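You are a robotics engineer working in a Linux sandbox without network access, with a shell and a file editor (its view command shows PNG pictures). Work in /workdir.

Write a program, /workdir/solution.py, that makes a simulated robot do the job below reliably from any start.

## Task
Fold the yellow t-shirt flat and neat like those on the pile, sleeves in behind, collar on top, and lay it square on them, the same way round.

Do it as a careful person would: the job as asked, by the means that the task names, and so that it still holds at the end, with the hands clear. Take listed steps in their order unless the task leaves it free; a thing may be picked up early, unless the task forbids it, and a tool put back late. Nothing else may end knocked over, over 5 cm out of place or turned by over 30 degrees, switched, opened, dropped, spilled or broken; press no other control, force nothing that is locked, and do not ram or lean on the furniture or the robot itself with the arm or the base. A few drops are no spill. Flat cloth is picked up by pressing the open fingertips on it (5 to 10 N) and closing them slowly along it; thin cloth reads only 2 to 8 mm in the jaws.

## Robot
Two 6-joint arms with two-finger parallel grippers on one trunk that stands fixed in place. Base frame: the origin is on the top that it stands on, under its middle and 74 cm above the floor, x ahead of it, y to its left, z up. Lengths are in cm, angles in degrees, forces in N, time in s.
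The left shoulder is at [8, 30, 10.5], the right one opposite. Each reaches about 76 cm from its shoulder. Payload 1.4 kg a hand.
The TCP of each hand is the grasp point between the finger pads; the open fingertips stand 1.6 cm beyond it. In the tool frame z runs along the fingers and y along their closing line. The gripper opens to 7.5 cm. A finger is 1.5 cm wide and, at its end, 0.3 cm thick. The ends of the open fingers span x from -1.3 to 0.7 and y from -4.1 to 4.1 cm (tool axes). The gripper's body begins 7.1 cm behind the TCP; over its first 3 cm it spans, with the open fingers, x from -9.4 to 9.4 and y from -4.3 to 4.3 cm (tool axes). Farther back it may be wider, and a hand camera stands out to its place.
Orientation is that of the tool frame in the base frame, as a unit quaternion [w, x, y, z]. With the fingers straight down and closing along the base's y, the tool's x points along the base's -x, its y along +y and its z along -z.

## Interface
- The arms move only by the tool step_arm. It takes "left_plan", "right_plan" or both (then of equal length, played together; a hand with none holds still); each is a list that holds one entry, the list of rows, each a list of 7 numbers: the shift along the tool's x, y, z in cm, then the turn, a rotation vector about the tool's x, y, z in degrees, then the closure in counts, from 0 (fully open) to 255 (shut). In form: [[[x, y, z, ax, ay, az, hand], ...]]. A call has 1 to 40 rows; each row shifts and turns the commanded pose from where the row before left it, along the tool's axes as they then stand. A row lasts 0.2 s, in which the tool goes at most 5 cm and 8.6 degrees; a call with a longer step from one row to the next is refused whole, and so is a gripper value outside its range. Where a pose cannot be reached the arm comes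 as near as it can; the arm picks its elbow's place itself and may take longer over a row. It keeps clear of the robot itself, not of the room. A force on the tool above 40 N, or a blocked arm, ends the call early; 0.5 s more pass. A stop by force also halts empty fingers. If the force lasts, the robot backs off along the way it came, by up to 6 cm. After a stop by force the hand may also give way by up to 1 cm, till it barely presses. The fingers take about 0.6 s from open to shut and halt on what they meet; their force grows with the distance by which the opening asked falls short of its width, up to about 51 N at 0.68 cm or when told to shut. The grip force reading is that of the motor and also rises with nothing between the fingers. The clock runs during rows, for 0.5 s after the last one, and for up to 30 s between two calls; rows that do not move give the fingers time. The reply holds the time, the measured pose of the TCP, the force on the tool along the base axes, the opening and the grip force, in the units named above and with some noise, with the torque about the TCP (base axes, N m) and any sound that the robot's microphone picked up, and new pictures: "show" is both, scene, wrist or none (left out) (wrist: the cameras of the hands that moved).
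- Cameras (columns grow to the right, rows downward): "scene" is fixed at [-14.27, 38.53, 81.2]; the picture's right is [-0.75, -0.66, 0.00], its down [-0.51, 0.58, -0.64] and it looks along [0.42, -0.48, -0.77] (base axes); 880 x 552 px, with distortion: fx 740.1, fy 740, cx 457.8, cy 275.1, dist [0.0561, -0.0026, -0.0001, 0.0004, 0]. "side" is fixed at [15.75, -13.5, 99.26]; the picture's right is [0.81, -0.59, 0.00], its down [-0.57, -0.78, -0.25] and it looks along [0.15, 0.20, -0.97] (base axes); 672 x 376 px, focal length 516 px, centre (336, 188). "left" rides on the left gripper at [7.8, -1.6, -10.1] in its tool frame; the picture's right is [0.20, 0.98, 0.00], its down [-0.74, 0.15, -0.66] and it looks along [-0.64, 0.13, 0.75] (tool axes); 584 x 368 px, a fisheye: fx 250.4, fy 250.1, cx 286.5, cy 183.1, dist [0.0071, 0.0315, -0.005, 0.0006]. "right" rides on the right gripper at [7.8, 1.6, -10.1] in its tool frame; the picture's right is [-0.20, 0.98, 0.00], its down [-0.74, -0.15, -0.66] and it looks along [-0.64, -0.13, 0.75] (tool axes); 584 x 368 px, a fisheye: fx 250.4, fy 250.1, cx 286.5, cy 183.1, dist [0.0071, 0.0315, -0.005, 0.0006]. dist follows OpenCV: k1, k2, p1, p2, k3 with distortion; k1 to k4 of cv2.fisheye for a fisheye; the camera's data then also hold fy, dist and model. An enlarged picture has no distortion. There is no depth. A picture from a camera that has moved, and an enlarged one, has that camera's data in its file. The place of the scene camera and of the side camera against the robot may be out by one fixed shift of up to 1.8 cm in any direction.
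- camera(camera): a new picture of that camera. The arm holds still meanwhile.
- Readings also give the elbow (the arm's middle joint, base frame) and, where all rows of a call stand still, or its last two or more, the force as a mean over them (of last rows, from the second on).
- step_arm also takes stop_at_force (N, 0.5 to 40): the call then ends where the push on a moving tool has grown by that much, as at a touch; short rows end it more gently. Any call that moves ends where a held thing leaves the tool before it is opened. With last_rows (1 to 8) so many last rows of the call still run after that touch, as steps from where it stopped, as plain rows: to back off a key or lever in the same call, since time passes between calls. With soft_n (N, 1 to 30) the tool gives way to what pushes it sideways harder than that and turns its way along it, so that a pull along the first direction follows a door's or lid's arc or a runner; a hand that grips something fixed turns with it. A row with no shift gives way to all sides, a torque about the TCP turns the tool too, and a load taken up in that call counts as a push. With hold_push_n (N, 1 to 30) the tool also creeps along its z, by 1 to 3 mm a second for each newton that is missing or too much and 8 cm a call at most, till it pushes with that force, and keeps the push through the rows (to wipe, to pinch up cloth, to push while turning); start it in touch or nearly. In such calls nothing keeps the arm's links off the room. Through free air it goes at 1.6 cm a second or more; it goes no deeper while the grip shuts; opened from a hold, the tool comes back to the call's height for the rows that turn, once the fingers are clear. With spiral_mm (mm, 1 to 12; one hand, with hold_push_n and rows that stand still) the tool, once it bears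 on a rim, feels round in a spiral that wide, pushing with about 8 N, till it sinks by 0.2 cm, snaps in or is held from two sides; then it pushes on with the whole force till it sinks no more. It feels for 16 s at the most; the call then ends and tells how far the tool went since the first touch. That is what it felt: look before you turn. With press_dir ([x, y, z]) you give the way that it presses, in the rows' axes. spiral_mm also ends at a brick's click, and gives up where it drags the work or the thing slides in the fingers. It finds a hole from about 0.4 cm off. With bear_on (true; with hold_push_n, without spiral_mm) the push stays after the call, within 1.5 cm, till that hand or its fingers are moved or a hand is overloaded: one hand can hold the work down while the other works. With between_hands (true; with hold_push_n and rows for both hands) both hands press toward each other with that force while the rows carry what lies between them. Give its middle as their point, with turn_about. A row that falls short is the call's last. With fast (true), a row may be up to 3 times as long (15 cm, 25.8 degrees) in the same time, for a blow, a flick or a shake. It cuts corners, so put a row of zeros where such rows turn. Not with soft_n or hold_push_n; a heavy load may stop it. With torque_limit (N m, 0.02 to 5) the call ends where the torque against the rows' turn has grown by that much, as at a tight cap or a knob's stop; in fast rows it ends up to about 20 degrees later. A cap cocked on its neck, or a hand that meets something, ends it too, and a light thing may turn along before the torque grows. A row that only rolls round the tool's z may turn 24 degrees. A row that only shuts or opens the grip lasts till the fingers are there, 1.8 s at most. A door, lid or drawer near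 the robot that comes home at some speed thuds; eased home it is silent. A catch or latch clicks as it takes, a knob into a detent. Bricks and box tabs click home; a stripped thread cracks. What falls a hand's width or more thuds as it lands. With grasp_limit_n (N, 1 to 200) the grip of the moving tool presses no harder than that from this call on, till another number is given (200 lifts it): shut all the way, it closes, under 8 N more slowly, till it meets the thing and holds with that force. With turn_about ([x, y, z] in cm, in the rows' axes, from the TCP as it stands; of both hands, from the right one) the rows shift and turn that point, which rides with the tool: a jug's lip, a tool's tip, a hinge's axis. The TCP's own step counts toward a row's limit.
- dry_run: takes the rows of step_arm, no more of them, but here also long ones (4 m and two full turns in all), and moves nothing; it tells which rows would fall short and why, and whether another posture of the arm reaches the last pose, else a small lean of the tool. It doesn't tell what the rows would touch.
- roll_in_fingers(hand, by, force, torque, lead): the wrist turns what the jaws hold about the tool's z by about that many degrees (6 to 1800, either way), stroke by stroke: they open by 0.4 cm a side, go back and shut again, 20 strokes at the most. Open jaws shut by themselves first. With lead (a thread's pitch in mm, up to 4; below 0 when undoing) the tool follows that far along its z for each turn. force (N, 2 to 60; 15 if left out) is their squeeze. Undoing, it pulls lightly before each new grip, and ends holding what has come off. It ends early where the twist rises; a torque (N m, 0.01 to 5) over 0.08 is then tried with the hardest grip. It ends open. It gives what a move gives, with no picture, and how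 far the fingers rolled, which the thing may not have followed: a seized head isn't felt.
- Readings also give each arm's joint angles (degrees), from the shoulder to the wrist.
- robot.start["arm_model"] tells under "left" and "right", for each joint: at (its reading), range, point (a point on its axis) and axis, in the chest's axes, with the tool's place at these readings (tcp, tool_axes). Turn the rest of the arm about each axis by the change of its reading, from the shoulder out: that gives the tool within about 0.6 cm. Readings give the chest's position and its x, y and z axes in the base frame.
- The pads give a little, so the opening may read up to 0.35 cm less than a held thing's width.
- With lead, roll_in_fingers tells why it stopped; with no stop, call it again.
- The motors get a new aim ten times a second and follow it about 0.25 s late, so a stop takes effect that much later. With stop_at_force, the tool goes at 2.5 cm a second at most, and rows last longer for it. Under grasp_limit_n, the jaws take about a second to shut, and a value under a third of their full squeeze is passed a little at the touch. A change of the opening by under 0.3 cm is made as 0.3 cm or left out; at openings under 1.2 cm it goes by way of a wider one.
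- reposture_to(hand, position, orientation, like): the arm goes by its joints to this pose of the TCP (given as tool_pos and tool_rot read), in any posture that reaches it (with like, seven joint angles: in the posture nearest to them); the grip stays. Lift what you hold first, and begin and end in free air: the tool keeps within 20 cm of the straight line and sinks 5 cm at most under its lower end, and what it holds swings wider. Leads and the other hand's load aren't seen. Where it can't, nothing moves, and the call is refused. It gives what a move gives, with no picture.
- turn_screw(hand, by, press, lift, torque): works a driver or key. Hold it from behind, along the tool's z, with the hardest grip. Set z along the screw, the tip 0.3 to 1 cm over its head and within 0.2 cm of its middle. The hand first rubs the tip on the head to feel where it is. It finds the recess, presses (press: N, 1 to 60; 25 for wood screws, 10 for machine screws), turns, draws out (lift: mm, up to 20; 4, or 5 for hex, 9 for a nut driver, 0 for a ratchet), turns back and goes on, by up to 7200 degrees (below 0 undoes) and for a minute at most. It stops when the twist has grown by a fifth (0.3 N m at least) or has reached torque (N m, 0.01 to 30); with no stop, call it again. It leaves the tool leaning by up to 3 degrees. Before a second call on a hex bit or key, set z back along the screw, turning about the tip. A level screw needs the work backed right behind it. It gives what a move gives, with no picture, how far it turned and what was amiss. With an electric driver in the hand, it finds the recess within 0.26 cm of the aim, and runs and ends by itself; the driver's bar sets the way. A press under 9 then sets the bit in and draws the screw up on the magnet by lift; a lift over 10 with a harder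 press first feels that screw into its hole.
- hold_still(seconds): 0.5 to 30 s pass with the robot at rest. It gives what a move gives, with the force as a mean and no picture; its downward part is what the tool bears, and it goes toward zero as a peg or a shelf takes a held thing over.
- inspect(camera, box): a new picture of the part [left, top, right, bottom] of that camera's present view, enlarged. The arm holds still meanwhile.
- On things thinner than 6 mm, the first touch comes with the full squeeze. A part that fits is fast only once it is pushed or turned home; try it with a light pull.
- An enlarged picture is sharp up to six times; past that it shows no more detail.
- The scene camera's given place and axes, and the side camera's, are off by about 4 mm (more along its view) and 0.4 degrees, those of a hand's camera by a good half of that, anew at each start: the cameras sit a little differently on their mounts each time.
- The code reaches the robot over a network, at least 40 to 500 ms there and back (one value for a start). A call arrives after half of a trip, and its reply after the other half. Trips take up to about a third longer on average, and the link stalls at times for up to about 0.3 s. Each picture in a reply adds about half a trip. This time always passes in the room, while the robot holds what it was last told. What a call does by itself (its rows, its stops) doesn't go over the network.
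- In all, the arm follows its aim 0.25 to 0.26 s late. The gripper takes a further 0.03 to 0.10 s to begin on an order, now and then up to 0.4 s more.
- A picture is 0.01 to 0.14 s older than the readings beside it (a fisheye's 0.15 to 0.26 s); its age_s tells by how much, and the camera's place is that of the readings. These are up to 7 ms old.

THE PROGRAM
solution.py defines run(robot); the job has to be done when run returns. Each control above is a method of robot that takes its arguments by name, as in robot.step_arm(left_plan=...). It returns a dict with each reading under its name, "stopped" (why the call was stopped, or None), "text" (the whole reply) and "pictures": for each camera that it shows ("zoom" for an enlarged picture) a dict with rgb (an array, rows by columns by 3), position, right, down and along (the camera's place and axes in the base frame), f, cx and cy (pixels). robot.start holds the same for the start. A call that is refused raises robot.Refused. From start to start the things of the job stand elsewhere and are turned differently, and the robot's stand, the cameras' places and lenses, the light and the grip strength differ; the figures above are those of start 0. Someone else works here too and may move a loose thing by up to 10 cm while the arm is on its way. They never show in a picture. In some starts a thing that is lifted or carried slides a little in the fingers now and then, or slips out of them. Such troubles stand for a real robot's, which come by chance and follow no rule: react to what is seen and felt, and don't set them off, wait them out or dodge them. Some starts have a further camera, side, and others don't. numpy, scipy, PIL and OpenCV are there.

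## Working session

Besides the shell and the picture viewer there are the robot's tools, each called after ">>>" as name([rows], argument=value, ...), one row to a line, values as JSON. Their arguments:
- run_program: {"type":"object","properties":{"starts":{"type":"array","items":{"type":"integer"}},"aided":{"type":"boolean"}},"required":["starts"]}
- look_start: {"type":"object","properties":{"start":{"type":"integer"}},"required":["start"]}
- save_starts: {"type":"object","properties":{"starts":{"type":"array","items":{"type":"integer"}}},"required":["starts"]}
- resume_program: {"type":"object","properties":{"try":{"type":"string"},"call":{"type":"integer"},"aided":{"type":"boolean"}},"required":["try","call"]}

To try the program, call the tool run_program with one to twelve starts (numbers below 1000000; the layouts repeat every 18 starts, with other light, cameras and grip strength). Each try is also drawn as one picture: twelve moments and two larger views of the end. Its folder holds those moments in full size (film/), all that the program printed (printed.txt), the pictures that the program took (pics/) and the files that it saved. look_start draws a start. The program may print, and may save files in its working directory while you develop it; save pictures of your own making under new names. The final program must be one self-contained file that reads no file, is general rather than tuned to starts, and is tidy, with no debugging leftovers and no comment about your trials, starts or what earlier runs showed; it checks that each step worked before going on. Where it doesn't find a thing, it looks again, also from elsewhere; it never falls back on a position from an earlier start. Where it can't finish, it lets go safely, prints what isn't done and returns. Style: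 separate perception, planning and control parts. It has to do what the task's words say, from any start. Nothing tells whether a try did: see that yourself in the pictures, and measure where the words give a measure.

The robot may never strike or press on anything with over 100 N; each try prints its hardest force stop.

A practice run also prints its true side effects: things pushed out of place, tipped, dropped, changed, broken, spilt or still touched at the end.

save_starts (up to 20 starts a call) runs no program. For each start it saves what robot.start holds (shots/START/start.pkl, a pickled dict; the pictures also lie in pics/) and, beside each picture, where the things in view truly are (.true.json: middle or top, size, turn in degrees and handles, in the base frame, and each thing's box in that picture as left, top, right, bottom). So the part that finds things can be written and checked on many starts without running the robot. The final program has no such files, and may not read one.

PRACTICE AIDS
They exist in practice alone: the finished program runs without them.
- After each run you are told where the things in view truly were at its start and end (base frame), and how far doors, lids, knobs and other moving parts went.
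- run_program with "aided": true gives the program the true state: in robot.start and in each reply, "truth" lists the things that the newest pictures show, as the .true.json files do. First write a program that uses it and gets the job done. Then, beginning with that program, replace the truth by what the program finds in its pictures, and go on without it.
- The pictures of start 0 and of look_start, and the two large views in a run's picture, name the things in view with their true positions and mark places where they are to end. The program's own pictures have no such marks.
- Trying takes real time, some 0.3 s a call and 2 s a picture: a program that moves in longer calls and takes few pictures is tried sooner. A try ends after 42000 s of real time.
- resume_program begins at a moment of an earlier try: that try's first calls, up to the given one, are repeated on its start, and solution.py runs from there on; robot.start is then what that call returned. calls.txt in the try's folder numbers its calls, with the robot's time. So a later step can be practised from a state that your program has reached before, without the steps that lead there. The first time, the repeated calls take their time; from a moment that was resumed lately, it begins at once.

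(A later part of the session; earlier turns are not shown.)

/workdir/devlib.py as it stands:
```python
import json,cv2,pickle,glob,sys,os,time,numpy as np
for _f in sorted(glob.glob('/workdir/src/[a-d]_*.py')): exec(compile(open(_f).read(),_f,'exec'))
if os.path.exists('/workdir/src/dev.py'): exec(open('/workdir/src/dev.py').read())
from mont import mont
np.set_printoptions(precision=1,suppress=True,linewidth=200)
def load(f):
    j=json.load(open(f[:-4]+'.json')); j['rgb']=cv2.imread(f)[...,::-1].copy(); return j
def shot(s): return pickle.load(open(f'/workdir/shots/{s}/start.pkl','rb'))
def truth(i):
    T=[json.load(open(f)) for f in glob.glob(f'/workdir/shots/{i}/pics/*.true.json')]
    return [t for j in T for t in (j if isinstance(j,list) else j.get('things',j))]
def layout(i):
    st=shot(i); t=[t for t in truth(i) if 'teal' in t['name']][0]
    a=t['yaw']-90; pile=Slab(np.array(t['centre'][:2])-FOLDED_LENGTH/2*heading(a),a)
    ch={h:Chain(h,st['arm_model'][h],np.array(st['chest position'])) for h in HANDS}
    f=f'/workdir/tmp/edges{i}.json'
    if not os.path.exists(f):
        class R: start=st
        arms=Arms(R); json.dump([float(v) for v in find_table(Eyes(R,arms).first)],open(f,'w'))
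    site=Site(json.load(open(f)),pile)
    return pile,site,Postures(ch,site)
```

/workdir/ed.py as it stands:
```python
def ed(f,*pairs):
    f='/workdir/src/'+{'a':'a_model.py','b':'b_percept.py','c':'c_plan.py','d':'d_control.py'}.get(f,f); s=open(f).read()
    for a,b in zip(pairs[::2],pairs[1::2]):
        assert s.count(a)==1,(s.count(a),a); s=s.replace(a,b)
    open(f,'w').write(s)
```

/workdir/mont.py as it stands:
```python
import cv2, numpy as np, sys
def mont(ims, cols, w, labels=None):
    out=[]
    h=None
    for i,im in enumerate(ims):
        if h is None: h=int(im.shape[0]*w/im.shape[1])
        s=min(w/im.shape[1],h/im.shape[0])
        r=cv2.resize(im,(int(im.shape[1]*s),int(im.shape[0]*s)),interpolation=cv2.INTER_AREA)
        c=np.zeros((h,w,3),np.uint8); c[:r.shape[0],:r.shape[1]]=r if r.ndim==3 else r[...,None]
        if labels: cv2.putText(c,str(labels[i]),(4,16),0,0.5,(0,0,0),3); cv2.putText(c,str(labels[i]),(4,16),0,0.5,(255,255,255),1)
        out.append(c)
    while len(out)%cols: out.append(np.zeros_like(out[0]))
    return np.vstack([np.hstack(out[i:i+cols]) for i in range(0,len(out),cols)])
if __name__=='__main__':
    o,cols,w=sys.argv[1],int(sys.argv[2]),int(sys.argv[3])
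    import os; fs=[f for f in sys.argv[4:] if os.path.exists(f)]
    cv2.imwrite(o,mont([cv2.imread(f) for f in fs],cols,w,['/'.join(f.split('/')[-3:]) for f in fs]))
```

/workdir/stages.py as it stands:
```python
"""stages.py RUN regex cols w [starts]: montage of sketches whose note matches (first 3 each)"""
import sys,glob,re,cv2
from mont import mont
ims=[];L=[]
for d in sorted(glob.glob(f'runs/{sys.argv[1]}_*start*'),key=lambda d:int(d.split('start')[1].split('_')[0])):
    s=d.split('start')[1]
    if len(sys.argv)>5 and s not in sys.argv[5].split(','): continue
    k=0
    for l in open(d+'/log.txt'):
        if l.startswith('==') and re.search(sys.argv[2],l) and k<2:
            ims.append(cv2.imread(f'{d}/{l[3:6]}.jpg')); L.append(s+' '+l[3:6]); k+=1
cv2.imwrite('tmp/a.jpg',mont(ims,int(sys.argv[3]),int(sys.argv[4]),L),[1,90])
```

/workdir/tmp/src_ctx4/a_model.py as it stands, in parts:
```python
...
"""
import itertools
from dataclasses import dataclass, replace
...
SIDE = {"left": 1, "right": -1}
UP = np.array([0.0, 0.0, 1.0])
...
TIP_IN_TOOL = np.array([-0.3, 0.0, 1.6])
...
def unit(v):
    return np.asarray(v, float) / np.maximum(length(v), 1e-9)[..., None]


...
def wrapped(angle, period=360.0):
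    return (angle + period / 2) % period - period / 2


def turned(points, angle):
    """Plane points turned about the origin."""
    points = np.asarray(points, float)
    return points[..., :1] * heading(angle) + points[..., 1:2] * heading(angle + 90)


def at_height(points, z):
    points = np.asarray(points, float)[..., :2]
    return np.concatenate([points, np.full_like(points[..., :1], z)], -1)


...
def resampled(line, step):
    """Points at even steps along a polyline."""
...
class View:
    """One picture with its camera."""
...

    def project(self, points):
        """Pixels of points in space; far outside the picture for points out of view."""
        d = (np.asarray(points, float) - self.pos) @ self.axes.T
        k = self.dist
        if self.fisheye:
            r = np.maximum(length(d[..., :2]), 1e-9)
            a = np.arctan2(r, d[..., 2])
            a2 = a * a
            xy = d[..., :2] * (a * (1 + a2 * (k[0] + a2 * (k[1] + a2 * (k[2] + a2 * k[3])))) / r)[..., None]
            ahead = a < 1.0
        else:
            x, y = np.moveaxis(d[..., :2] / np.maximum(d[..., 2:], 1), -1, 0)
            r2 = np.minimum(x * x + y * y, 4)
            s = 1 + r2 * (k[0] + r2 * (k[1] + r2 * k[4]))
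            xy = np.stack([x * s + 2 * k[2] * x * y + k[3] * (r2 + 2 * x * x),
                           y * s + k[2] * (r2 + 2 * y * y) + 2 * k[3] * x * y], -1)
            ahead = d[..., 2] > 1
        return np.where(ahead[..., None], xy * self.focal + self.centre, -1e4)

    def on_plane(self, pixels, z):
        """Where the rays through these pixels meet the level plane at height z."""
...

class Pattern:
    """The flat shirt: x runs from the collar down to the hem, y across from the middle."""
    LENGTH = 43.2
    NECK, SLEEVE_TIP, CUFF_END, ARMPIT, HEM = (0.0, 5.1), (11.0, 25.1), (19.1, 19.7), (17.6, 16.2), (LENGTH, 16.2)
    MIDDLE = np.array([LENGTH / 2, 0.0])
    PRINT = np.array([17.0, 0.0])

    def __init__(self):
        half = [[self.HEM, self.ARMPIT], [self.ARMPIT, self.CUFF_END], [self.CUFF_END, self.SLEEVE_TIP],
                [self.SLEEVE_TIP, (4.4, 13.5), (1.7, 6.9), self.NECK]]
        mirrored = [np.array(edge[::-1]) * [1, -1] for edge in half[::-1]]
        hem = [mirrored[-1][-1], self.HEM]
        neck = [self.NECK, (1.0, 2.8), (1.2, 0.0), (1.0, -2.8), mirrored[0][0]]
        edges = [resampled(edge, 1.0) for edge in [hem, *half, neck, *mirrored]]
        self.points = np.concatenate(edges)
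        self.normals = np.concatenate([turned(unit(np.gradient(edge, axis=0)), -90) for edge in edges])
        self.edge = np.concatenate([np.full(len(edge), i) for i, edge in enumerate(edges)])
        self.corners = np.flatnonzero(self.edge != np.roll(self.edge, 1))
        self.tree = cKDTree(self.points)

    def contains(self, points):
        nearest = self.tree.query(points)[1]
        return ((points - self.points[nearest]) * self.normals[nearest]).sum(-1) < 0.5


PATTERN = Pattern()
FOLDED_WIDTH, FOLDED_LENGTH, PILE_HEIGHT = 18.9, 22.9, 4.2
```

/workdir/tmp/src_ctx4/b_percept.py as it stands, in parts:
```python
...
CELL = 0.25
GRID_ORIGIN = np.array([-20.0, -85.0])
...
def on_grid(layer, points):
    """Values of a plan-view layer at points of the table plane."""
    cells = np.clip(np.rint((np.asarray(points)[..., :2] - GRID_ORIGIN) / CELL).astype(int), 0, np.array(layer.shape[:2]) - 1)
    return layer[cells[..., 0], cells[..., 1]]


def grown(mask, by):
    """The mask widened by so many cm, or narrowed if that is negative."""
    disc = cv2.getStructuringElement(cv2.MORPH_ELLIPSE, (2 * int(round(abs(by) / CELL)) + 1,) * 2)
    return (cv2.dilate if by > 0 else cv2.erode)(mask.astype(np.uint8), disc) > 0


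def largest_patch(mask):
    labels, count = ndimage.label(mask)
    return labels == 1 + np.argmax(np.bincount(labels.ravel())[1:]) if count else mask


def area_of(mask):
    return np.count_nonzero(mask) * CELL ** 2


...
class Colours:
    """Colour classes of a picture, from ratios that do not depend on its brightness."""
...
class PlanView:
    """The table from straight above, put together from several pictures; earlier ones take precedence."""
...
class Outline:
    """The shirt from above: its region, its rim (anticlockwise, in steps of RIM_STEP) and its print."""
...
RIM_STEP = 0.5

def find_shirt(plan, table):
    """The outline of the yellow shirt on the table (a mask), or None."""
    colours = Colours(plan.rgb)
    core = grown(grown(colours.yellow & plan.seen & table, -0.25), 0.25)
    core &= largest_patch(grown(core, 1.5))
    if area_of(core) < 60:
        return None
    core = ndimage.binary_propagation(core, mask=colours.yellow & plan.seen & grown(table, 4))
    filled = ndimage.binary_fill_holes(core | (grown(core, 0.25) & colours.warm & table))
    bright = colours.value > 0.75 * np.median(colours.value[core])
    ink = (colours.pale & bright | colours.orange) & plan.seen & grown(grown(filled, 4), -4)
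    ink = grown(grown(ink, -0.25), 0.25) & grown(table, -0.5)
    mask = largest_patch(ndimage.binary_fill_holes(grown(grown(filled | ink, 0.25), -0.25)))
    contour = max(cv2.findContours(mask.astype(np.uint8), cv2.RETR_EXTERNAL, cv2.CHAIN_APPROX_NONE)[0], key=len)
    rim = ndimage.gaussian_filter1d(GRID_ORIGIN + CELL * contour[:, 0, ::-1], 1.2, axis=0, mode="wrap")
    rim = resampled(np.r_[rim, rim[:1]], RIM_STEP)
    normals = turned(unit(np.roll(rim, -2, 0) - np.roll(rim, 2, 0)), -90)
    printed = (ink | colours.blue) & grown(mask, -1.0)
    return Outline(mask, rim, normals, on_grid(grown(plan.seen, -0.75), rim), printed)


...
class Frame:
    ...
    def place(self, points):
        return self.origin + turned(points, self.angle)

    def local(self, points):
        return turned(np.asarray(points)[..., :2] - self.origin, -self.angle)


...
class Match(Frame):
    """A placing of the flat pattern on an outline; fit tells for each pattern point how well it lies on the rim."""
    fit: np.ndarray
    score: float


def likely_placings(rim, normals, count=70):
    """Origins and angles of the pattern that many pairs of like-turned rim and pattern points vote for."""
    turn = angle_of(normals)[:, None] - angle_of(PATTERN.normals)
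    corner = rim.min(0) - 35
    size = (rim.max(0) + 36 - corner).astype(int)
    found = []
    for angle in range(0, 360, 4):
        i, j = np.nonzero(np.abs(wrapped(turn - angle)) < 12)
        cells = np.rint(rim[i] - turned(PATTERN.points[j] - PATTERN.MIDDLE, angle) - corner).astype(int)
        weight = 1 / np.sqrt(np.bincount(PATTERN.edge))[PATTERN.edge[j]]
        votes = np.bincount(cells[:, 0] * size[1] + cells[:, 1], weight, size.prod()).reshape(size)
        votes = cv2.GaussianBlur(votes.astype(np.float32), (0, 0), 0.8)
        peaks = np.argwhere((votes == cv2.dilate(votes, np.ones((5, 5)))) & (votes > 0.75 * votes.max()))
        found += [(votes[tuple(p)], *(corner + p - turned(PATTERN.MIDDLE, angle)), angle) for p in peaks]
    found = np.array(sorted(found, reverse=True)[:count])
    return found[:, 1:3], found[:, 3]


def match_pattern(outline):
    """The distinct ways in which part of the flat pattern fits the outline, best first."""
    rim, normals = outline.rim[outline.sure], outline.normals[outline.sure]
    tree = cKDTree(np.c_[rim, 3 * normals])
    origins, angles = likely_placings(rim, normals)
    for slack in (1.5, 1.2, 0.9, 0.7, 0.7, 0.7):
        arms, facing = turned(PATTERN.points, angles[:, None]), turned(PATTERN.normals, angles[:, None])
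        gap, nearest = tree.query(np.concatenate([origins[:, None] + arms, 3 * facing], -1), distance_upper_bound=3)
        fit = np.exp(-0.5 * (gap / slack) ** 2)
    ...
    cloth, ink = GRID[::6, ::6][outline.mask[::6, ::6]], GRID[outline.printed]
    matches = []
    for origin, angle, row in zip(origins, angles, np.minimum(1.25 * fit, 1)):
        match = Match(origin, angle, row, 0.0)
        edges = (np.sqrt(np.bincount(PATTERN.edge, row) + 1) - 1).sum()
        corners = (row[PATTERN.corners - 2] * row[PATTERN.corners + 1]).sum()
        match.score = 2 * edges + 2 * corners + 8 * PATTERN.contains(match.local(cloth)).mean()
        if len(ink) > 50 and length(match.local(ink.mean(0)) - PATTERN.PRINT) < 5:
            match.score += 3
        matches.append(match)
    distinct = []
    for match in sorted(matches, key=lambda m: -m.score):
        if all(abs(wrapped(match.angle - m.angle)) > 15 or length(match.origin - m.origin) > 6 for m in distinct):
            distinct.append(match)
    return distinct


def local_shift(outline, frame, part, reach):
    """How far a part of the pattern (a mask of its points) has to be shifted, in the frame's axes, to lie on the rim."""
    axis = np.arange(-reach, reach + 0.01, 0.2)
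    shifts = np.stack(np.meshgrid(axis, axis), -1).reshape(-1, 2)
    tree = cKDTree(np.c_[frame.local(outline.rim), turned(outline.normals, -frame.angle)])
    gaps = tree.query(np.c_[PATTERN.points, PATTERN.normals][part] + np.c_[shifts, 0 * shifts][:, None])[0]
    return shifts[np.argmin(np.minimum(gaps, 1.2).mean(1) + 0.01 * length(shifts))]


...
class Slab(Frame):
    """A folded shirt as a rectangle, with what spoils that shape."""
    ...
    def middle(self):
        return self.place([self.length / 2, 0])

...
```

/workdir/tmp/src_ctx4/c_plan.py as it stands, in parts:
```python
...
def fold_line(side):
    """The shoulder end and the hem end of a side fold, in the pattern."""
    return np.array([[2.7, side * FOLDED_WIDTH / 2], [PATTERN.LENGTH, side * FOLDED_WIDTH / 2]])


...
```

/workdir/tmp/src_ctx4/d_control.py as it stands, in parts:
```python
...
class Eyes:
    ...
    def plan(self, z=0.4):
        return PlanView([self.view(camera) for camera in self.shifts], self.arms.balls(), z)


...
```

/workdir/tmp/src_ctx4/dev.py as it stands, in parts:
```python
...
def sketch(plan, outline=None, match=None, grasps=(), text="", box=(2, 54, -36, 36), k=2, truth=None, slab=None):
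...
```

View /workdir/tmp/a.jpg

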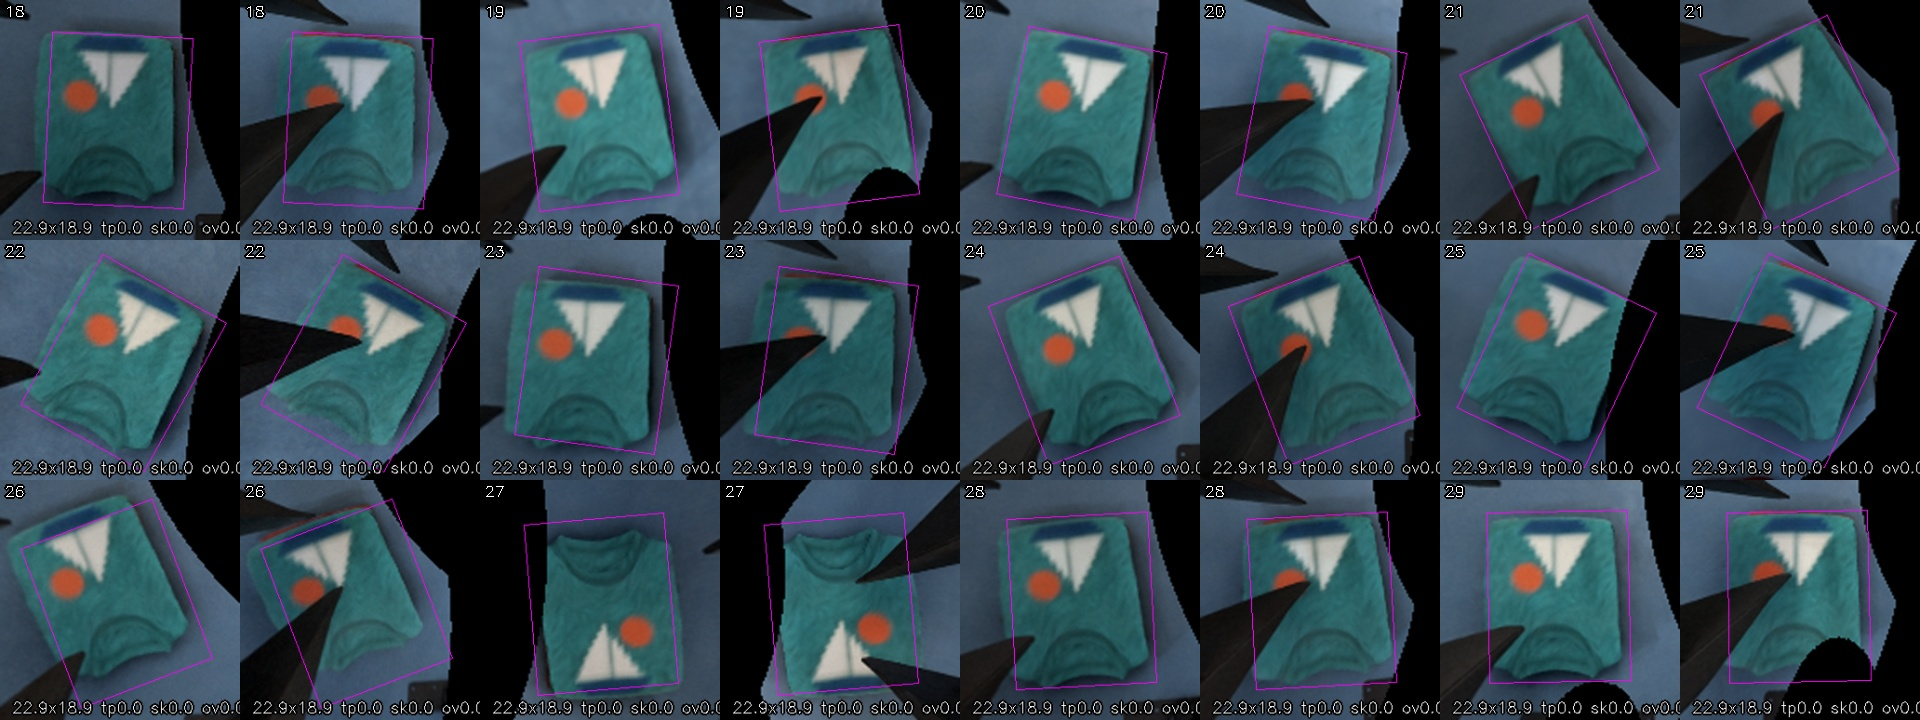

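```bash
cd /workdir && cat > tmp/e.py <<'E'
from ed import ed
s=open('src/a_model.py').read()
i=s.index('class Pattern:')
s=s[:i]+'''class Pattern:
    """The rim of a shirt: x runs from the collar down its length, y across from the middle."""

    def __init__(self, *half):
        """Takes the edges of one half, from the lower end up to the neck."""
        mirrored = [np.array(edge[::-1]) * [1, -1] for edge in half[::-1]]
        end = [mirrored[-1][-1], half[0][0]]
        neck = [NECK, (1.0, 2.8), (1.2, 0.0), (1.0, -2.8), mirrored[0][0]]
        edges = [resampled(edge, 1.0) for edge in [end, *half, neck, *mirrored]]
        self.middle = np.array([half[0][0][0] / 2, 0.0])
        self.points = np.concatenate(edges)
        self.normals = np.concatenate([turned(unit(np.gradient(edge, axis=0)), -90) for edge in edges])
        self.edge = np.concatenate([np.full(len(edge), i) for i, edge in enumerate(edges)])
        self.corners = np.flatnonzero(self.edge != np.roll(self.edge, 1))
        self.tree = cKDTree(self.points)

    def outside(self, points):
        """How far points lie outside the rim; negative inside it."""
        nearest = self.tree.query(points)[1]
        return ((points - self.points[nearest]) * self.normals[nearest]).sum(-1)


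SHIRT_LENGTH, FOLDED_LENGTH, FOLDED_WIDTH = 43.2, 22.9, 18.9
PILE_HEIGHT, PILE_RIM_HEIGHT = 4.2, 2.5
NECK, SLEEVE_TIP, CUFF_END, ARMPIT, HEM = (0.0, 5.1), (11.0, 25.1), (19.1, 19.7), (17.6, 16.2), (SHIRT_LENGTH, 16.2)
PRINT = np.array([17.0, 0.0])
OPEN = Pattern([HEM, ARMPIT], [ARMPIT, CUFF_END], [CUFF_END, SLEEVE_TIP], [SLEEVE_TIP, (4.4, 13.5), (1.7, 6.9), NECK])
FOLDED = Pattern([(FOLDED_LENGTH, FOLDED_WIDTH / 2), (2.0, FOLDED_WIDTH / 2)], [(2.0, FOLDED_WIDTH / 2), (1.2, 6.9), NECK])
'''
open('src/a_model.py','w').write(s)
import re,glob
for f in glob.glob('src/*.py')+['fake.py']:
    s=open(f).read()
    s=s.replace('PATTERN.LENGTH','SHIRT_LENGTH').replace('PATTERN.MIDDLE','OPEN.middle')
    s=re.sub(r'PATTERN\.(NECK|HEM|PRINT)',r'\1',s).replace('PATTERN.','OPEN.')
    open(f,'w').write(s)
s=open('src/b_percept.py').read()
i,j=s.index('def likely_placings'),s.index('def local_shift')
t=s[i:j].replace('OPEN.','pattern.').replace('def likely_placings(rim','def likely_placings(pattern, rim').replace('likely_placings(rim','likely_placings(pattern, rim').replace('match_pattern(outline)','match_pattern(pattern, outline)').replace('pattern.contains(match.local(cloth)).mean()','(pattern.outside(match.local(cloth)) < 0.5).mean()').replace('the flat pattern','the pattern')
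open('src/b_percept.py','w').write(s[:i]+t+s[j:])
ed('d','match_pattern(outline)','match_pattern(OPEN, outline)')
ed('b','''    contour = max(cv2.findContours(mask.astype(np.uint8), cv2.RETR_EXTERNAL, cv2.CHAIN_APPROX_NONE)[0], key=len)
    rim = ndimage.gaussian_filter1d(GRID_ORIGIN + CELL * contour[:, 0, ::-1], 1.2, axis=0, mode="wrap")
    rim = resampled(np.r_[rim, rim[:1]], RIM_STEP)
    normals = turned(unit(np.roll(rim, -2, 0) - np.roll(rim, 2, 0)), -90)
    printed = (ink | colours.blue) & grown(mask, -1.0)
    return Outline(mask, rim, normals, on_grid(grown(plan.seen, -0.75), rim), printed)
''','''    return outline_of(mask, plan.seen, ink | colours.blue)
''','''def find_shirt(''','''def outline_of(mask, seen, ink):
    contour = max(cv2.findContours(mask.astype(np.uint8), cv2.RETR_EXTERNAL, cv2.CHAIN_APPROX_NONE)[0], key=len)
    rim = ndimage.gaussian_filter1d(GRID_ORIGIN + CELL * contour[:, 0, ::-1], 1.2, axis=0, mode="wrap")
    rim = resampled(np.r_[rim, rim[:1]], RIM_STEP)
    normals = turned(unit(np.roll(rim, -2, 0) - np.roll(rim, 2, 0)), -90)
    return Outline(mask, rim, normals, on_grid(grown(seen, -0.75), rim), ink & grown(mask, -1.0))


def find_shirt(''')
open('src/b_percept.py','a').write('''

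def find_pile(plan):
    """The outline of the teal shirt on the pile and the folded pattern's best match on it, or None."""
    colours = Colours(plan.rgb)
    core = largest_patch(grown(grown(colours.teal & plan.seen, -0.5), 0.5))
    if area_of(core) < 40:
        return None
    hull = cv2.fillConvexPoly(np.zeros(core.shape, np.uint8), cv2.convexHull(cv2.findNonZero(core.astype(np.uint8))), 1) > 0
    brightness = colours.value / np.median(colours.value[core])
    ink = (colours.pale & (brightness > 1.1) | colours.orange) & hull
    fingers = grown(grown((brightness < 0.6) & ~colours.blue & ~colours.teal, -0.5), 0.75)
    outline = outline_of(ndimage.binary_fill_holes(grown(grown(core | ink, 2), -2)), plan.seen & ~fingers, ink)
    return (outline, match_pattern(FOLDED, outline)[0]) if outline.sure.sum() > 20 else None


def levelled(view, tip, outline, match):
    """A hand's picture with the camera's tilt and height set right by the pile's known shape, and the pile's place in it."""
    pixels = view.project(at_height(outline.rim[outline.sure], PILE_RIM_HEIGHT))

    def corrected(q):
        return view.moved(tip, [q[3], q[4], 0.0], q[5]), Slab(q[:2], q[2])

    def misfit(q):
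        fixed, pile = corrected(q)
        miss = FOLDED.outside(pile.local(fixed.on_plane(pixels, PILE_RIM_HEIGHT)))
        return np.r_[np.tanh(miss / 0.8), q[3:] / [4.0, 4.0, 0.6]]

    return corrected(optimize.least_squares(misfit, np.r_[match.origin, match.angle, 0, 0, 0], diff_step=1e-4, max_nfev=30).x)
''')
ed('a','''    def project(self''','''    def moved(self, pivot, turn, lift):
        """The same picture, as if the camera stood turned about the pivot (by a rotation vector) and lifted."""
        view, rot = copy.copy(self), Rotation.from_rotvec(turn, degrees=True).as_matrix()
        view.pos, view.axes = pivot + rot @ (self.pos - pivot) + lift * UP, self.axes @ rot.T
        return view

    def project(self''','import itertools','import copy\nimport itertools')
E
PYTHONPATH=. python tmp/e.py; cat > tmp/p1.py <<'E'
exec(open('devlib.py').read())
ims=[];L=[]
def tip_of(v,hand):
    s=SIDE[hand]; A=np.array([[.2*s,.98,0],[-.74,.15*s,-.66],[-.64,.13*s,.75]]); R=v.axes.T@A
    return v.pos+R@(TIP_IN_TOOL-[7.8,-1.6*s,-10.1])
for s in range(18,30):
    pile,site,post=layout(s%18)
    fs=sorted(glob.glob(f'runs/010_start{s}/pics/*left.png')+glob.glob(f'runs/010_start{s}/pics/*right.png'))
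    for f in fs[2:3]+fs[4:6]:
        v=View(load(f)); t0=time.time(); plan=PlanView([v],[],PILE_RIM_HEIGHT); c=np.rint(pile.middle()); r=find_pile(plan)
        if r is None: print(s,'none'); continue
        o,m=r; tip=tip_of(v,'left' if 'left' in f else 'right'); v2,p=levelled(v,tip,o,m)
        tilt=Rotation.from_matrix(v2.axes.T@v.axes).as_rotvec(degrees=True)
        print(s,f[-12:],'score %.0f fit %.2f'%(m.score,m.fit.mean()),'match',pile.local(m.place(FOLDED.middle))-FOLDED.middle,round(wrapped(m.angle-pile.angle),1),'lev',pile.local(p.middle())-FOLDED.middle,round(wrapped(p.angle-pile.angle),1),'tilt',tilt[:2],'%.1fs'%(time.time()-t0))
        if f!=fs[2]: ims.append(sketch(PlanView([v2],[],PILE_RIM_HEIGHT),slab=p,box=(c[0]-16,c[0]+16,c[1]-16,c[1]+16),k=2)); L.append(s)
cv2.imwrite('tmp/a.jpg',mont(ims,8,240,L))
E
python tmp/p1.py
```

```text
18 004_left.png score 27 fit 0.40 match [1.9 1.6] -178.7 lev [2.  2.1] -178.9 tilt [ 1.2 -0.7] 0.1s
18 008_left.png score 44 fit 0.75 match [0.3 2.2] 2.2 lev [-0.3  1.9] 1.5 tilt [-1.3  1. ] 0.1s
18 011_left.png score 33 fit 0.45 match [0.3 2. ] 1.6 lev [-1.6  2. ] 1.1 tilt [-0.2  3.3] 0.1s
19 004_left.png score 27 fit 0.40 match [-1.1 -0.6] -0.0 lev [ 0.4 -1.8] 2.2 tilt [-3.6 -4.3] 0.1s
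19 008_left.png score 41 fit 0.60 match [-0.   0.5] 4.4 lev [-0.2  1.6] 4.4 tilt [ 1.9 -0.2] 0.1s
19 011_left.png score 31 fit 0.40 match [0.  0.8] 2.6 lev [-0.8  0.6] 2.3 tilt [-2.2  1.7] 0.1s
20 004_left.png score 25 fit 0.30 match [0.7 1. ] -178.7 lev [0.9 1.9] -179.7 tilt [ 2.  -1.7] 0.1s
20 008_left.png score 44 fit 0.69 match [0.2 1.3] 0.5 lev [-0.3  1.4] 0.1 tilt [-0.9  0.9] 0.1s
20 011_left.png score 30 fit 0.40 match [0.2 1.3] 0.8 lev [-1.4  1.5] 0.9 tilt [2.2 2.3] 0.1s
21 004_left.png score 25 fit 0.38 match [-1.1  0.4] 4.6 lev [0.1 0.8] 5.4 tilt [ 2.  -2.2] 0.1s
21 008_left.png score 41 fit 0.65 match [0.5 0.2] 4.5 lev [0.3 1.1] 5.5 tilt [1.4 0.7] 0.1s
21 011_left.png score 34 fit 0.48 match [0.  0.4] 5.2 lev [-0.8  0.5] 5.6 tilt [-0.3  1.7] 0.1s
22 004_left.png score 31 fit 0.46 match [-0.5  1.2] -0.9 lev [0.9 0.7] -0.3 tilt [-3.8 -2.3] 0.1s
22 008_left.png score 44 fit 0.72 match [-0.2  1.8] 2.9 lev [-0.5  1.8] 2.8 tilt [-0.7  0.5] 0.1s
22 010_left.png score 34 fit 0.45 match [0.1 1.4] 2.6 lev [-1.3  1.2] 1.8 tilt [-0.2  3.1] 0.1s
23 none
23 008_left.png score 47 fit 0.77 match [-1.4  2.7] 5.5 lev [-1.2  1.7] 5.4 tilt [-3.  -0.4] 0.1s
23 010_left.png score 35 fit 0.48 match [-1.2  1.8] 6.2 lev [-1.4  1.5] 4.8 tilt [-3.8  1.2] 0.1s
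24 004_left.png score 20 fit 0.18 match [0.  2.2] -83.3 lev [-0.   2.3] -84.8 tilt [-0.   0.4] 0.1s
24 008_left.png score 41 fit 0.63 match [ 0.  -0.4] 1.4 lev [-0.6  0.6] 2.2 tilt [1.2 1.3] 0.1s
24 011_left.png score 35 fit 0.43 match [-0.4 -0.2] 1.0 lev [-0.5 -0.2] 1.0 tilt [0.1 0.3] 0.1s
25 none
25 008_left.png score 40 fit 0.55 match [0.4 2.2] 3.1 lev [-0.2  2.2] 2.6 tilt [-0.9  1.3] 0.1s
25 011_left.png score 22 fit 0.30 match [0.3 1.5] 5.2 lev [-1.4  1.5] 4.9 tilt [2.3 2.9] 0.1s
26 004_left.png score 30 fit 0.49 match [1.9 0.3] 0.7 lev [1.8 1.2] 0.6 tilt [2.  2.2] 0.1s
26 008_left.png score 40 fit 0.69 match [2.3 2.2] 3.3 lev [1.7 2.3] 2.8 tilt [-0.5  1.1] 0.1s
26 011_left.png score 27 fit 0.38 match [1.3 4.8] -86.8 lev [1.7 4.9] -86.8 tilt [ 2.2 -0.4] 0.1s
27 none
27 09_right.png score 39 fit 0.59 match [1.6 1.7] 1.4 lev [0.7 2.3] -0.4 tilt [ 0.1 -1.8] 0.1s
27 11_right.png score 34 fit 0.46 match [1.1 1.4] 1.2 lev [0.9 1.2] 0.6 tilt [ 2.2 -0.8] 0.1s
28 004_left.png score 26 fit 0.37 match [-0.8  1.1] 2.1 lev [-0.3  1.1] 2.2 tilt [ 0.  -1.9] 0.1s
28 009_left.png score 43 fit 0.70 match [-0.3  1.9] 5.4 lev [-0.7  1.9] 5.1 tilt [-0.6  0.6] 0.1s
28 011_left.png score 35 fit 0.49 match [-0.4  1.1] 5.6 lev [-1.2  0.9] 5.0 tilt [-1.9  1.4] 0.1s
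29 004_left.png score 25 fit 0.33 match [-1.4  0. ] -3.1 lev [ 0.1 -1.4] -1.2 tilt [-4.2 -4.3] 0.1s
29 009_left.png score 40 fit 0.61 match [-0.1  1.3] 0.9 lev [0.3 2.2] 1.7 tilt [ 1.4 -1.8] 0.1s
29 011_left.png score 27 fit 0.35 match [-0.4  1.4] 0.5 lev [-1.4  1.3] 1.0 tilt [-2.1  2.3] 0.1s
```

View /workdir/tmp/a.jpg

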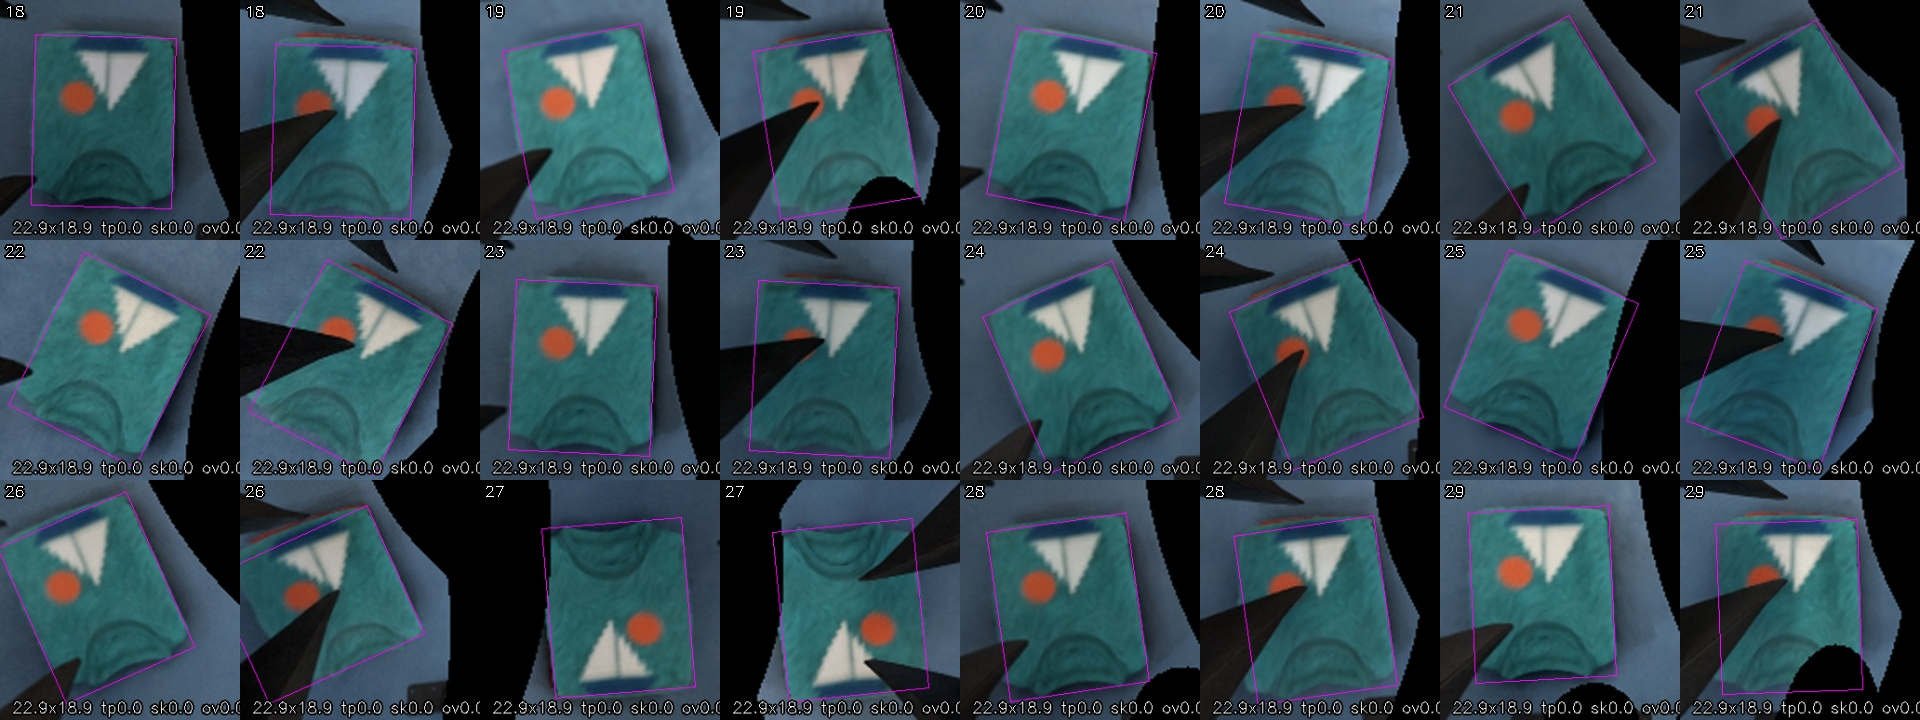

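```bash
cd /workdir && cat > tmp/e.py <<'E'
from ed import ed
s=open('src/b_percept.py').read()
s=s[:s.index('def find_pile')]+'''def find_pile(plan):
    """The teal shirt on the pile: the match of the folded pattern that agrees best with its rim and print, or None."""
    colours = Colours(plan.rgb)
    teal = grown(grown(colours.teal & plan.seen, -0.25), 0.25)
    teal &= largest_patch(grown(grown(teal, -0.5), 3))
    if area_of(teal) < 40:
        return None
    hull = cv2.fillConvexPoly(np.zeros(teal.shape, np.uint8), cv2.convexHull(cv2.findNonZero(teal.astype(np.uint8))), 1) > 0
    ink = colours.pale & (colours.value > 1.1 * np.median(colours.value[teal])) | colours.orange
    outline = outline_of(hull, plan.seen & ~colours.yellow & grown(teal, 3), ink)
    return match_pattern(FOLDED, outline, 12.0)[0] if outline.sure.sum() > 20 else None
'''
open('src/b_percept.py','w').write(s)
ed('b','match_pattern(pattern, outline)','match_pattern(pattern, outline, print_bonus=3.0)','match.score += 3','match.score += print_bonus')
s=open('src/a_model.py').read()
s=s[:s.index('    def moved(')]+s[s.index('    def project('):]
open('src/a_model.py','w').write(s.replace('import copy\n',''))
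ed('a','''    def __init__(self, *half):
        """Takes the edges of one half, from the lower end up to the neck."""''','''    def __init__(self, half, dip):
        """Takes the edges of one half, from the lower end up to the neck, and the depth of the neckline."""''',
'(1.0, 2.8), (1.2, 0.0), (1.0, -2.8)','(0.8 * dip, 2.8), (dip, 0.0), (0.8 * dip, -2.8)',
'Pattern([HEM, ARMPIT], [ARMPIT, CUFF_END], [CUFF_END, SLEEVE_TIP], [SLEEVE_TIP, (4.4, 13.5), (1.7, 6.9), NECK])','Pattern([[HEM, ARMPIT], [ARMPIT, CUFF_END], [CUFF_END, SLEEVE_TIP], [SLEEVE_TIP, (4.4, 13.5), (1.7, 6.9), NECK]], 1.2)',
'Pattern([(FOLDED_LENGTH, FOLDED_WIDTH / 2), (2.0, FOLDED_WIDTH / 2)], [(2.0, FOLDED_WIDTH / 2), (1.2, 6.9), NECK])','Pattern([[(FOLDED_LENGTH, FOLDED_WIDTH / 2), (1.8, FOLDED_WIDTH / 2)], [(1.8, FOLDED_WIDTH / 2), NECK]], 0.0)')
E
PYTHONPATH=. python tmp/e.py; cat > tmp/p1.py <<'E'
exec(open('devlib.py').read())
for s in range(18,30):
    pile,site,post=layout(s%18)
    fs=sorted(glob.glob(f'runs/010_start{s}/pics/*left.png')+glob.glob(f'runs/010_start{s}/pics/*right.png'))
    out=[]
    for f in fs[2:3]+fs[4:6]+(['runs/016_start26/pics/110_left.png'] if s==26 else []):
        v=View(load(f)); plan=PlanView([v],[],PILE_RIM_HEIGHT); m=find_pile(plan)
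        out.append('none' if m is None else '%.0f %.2f %s %.1f'%(m.score,m.fit.mean(),pile.local(m.place(FOLDED.middle))-FOLDED.middle,wrapped(m.angle-pile.angle)))
    print(s,' | '.join(out))
E
python tmp/p1.py; python mont.py tmp/a.jpg 8 240 $(for s in 18 19 23 24; do ls runs/010_start$s/s??.jpg | head -8; done); for s in 18 19 23 24; do ls runs/010_start$s/s??.jpg | wc -l; done
```

```text
18 37 0.49 [1.1 1.6] -0.1 | 57 0.86 [0.3 2.3] 1.4 | 55 0.76 [0.  2.1] 2.6
19 38 0.51 [-0.9 -0.5] 1.2 | 54 0.76 [-0.1  0.4] 3.5 | 48 0.71 [-0.1  0.7] 1.1
20 35 0.40 [-0.1  1.1] -0.5 | 55 0.80 [0.2 1.4] 0.2 | 54 0.75 [0.  1.3] 0.3
21 36 0.47 [-0.9  0.4] 5.1 | 55 0.81 [0.6 0.1] 5.4 | 58 0.85 [0.  0.5] 5.1
22 45 0.61 [-0.5  1.2] -2.1 | 57 0.85 [-0.2  1.9] 2.1 | 56 0.80 [-0.1  1.5] 1.7
23 18 0.13 [ 0.3 15.2] 92.8 | 58 0.86 [-1.3  2.7] 4.9 | 51 0.69 [-1.1  2. ] 6.5
24 35 0.39 [-0.9  0.1] 1.2 | 55 0.79 [ 0.  -0.3] 1.6 | 55 0.79 [-0.3 -0.1] 0.5
25 none | 52 0.67 [0.4 2.3] 2.9 | 55 0.77 [0.2 1.5] 4.3
26 41 0.56 [2.  0.4] 1.5 | 53 0.80 [2.5 2.2] 2.9 | 45 0.55 [1.9 2.7] 5.7 | 26 0.34 [1.  2.9] 89.5
27 none | 51 0.70 [1.6 1.8] -0.1 | 48 0.57 [1.2 1.5] 0.4
28 37 0.47 [-0.7  1.1] 1.7 | 58 0.87 [-0.3  1.9] 4.5 | 56 0.81 [-0.5  1.3] 3.4
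29 36 0.44 [-1.2  0.1] -3.2 | 52 0.75 [-0.1  1.2] 1.5 | 47 0.67 [-0.6  1.4] -0.7
9
9
9
8
```

View /workdir/tmp/a.jpg

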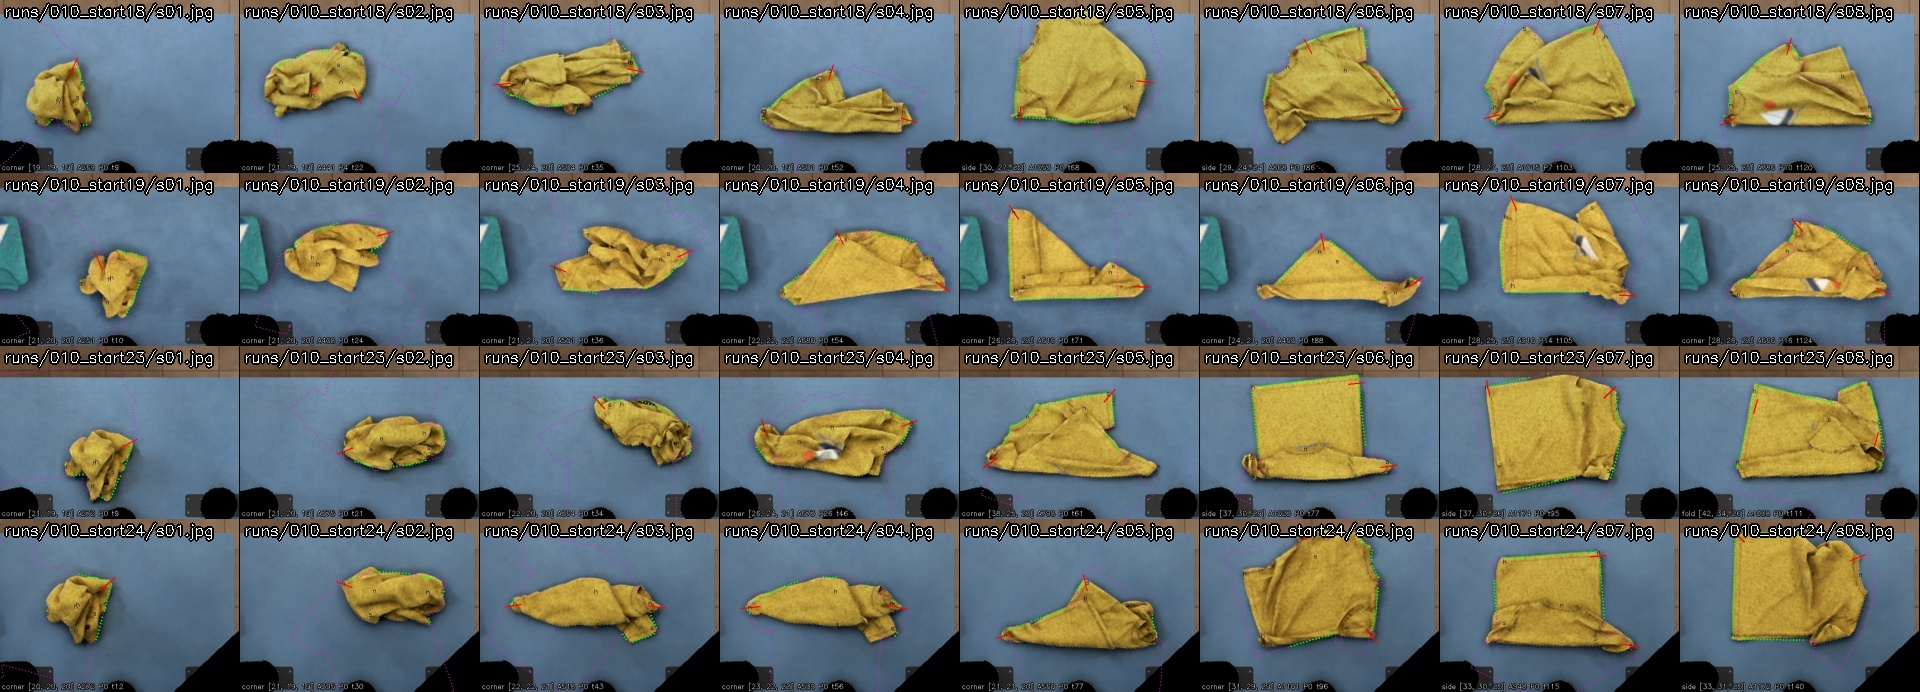

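```bash
cd /workdir && grep -h "slab.*strip" runs/010_*/log.txt; python stages.py 010 strip 4 420
```

```text
   slab [ 31.5 -21.6] 91.6 strip 42.2x18.6 tp0.9 sk-0.1 ov0.5 f0.97 c1.4
   slab [ 32.3 -21.9] 90.6 strip 42.8x18.3 tp0.4 sk-0.2 ov0.5 f0.97 c1.4
   slab [31.3 22.2] -89.9 strip 43.2x19.5 tp1.7 sk-0.3 ov1.0 f0.94 c0.4
   slab [31.4 23.5] -89.4 strip 43.1x17.3 tp-0.9 sk1.6 ov0.7 f0.98 c-0.8
   slab [ 31.1 -22.7] 89.4 strip 42.9x17.4 tp-0.9 sk0.7 ov0.6 f0.97 c0.8
   slab [ 30.8 -22.2] 89.0 strip 43.2x18.6 tp-0.5 sk-0.3 ov0.4 f0.97 c-0.6
   slab [ 31.2 -22.1] 90.4 strip 43.0x17.4 tp2.3 sk-0.2 ov0.6 f0.96 c0.8
   slab [ 32.3 -25.9] 92.3 strip 43.0x18.2 tp1.7 sk1.4 ov0.5 f0.96 c0.6
```

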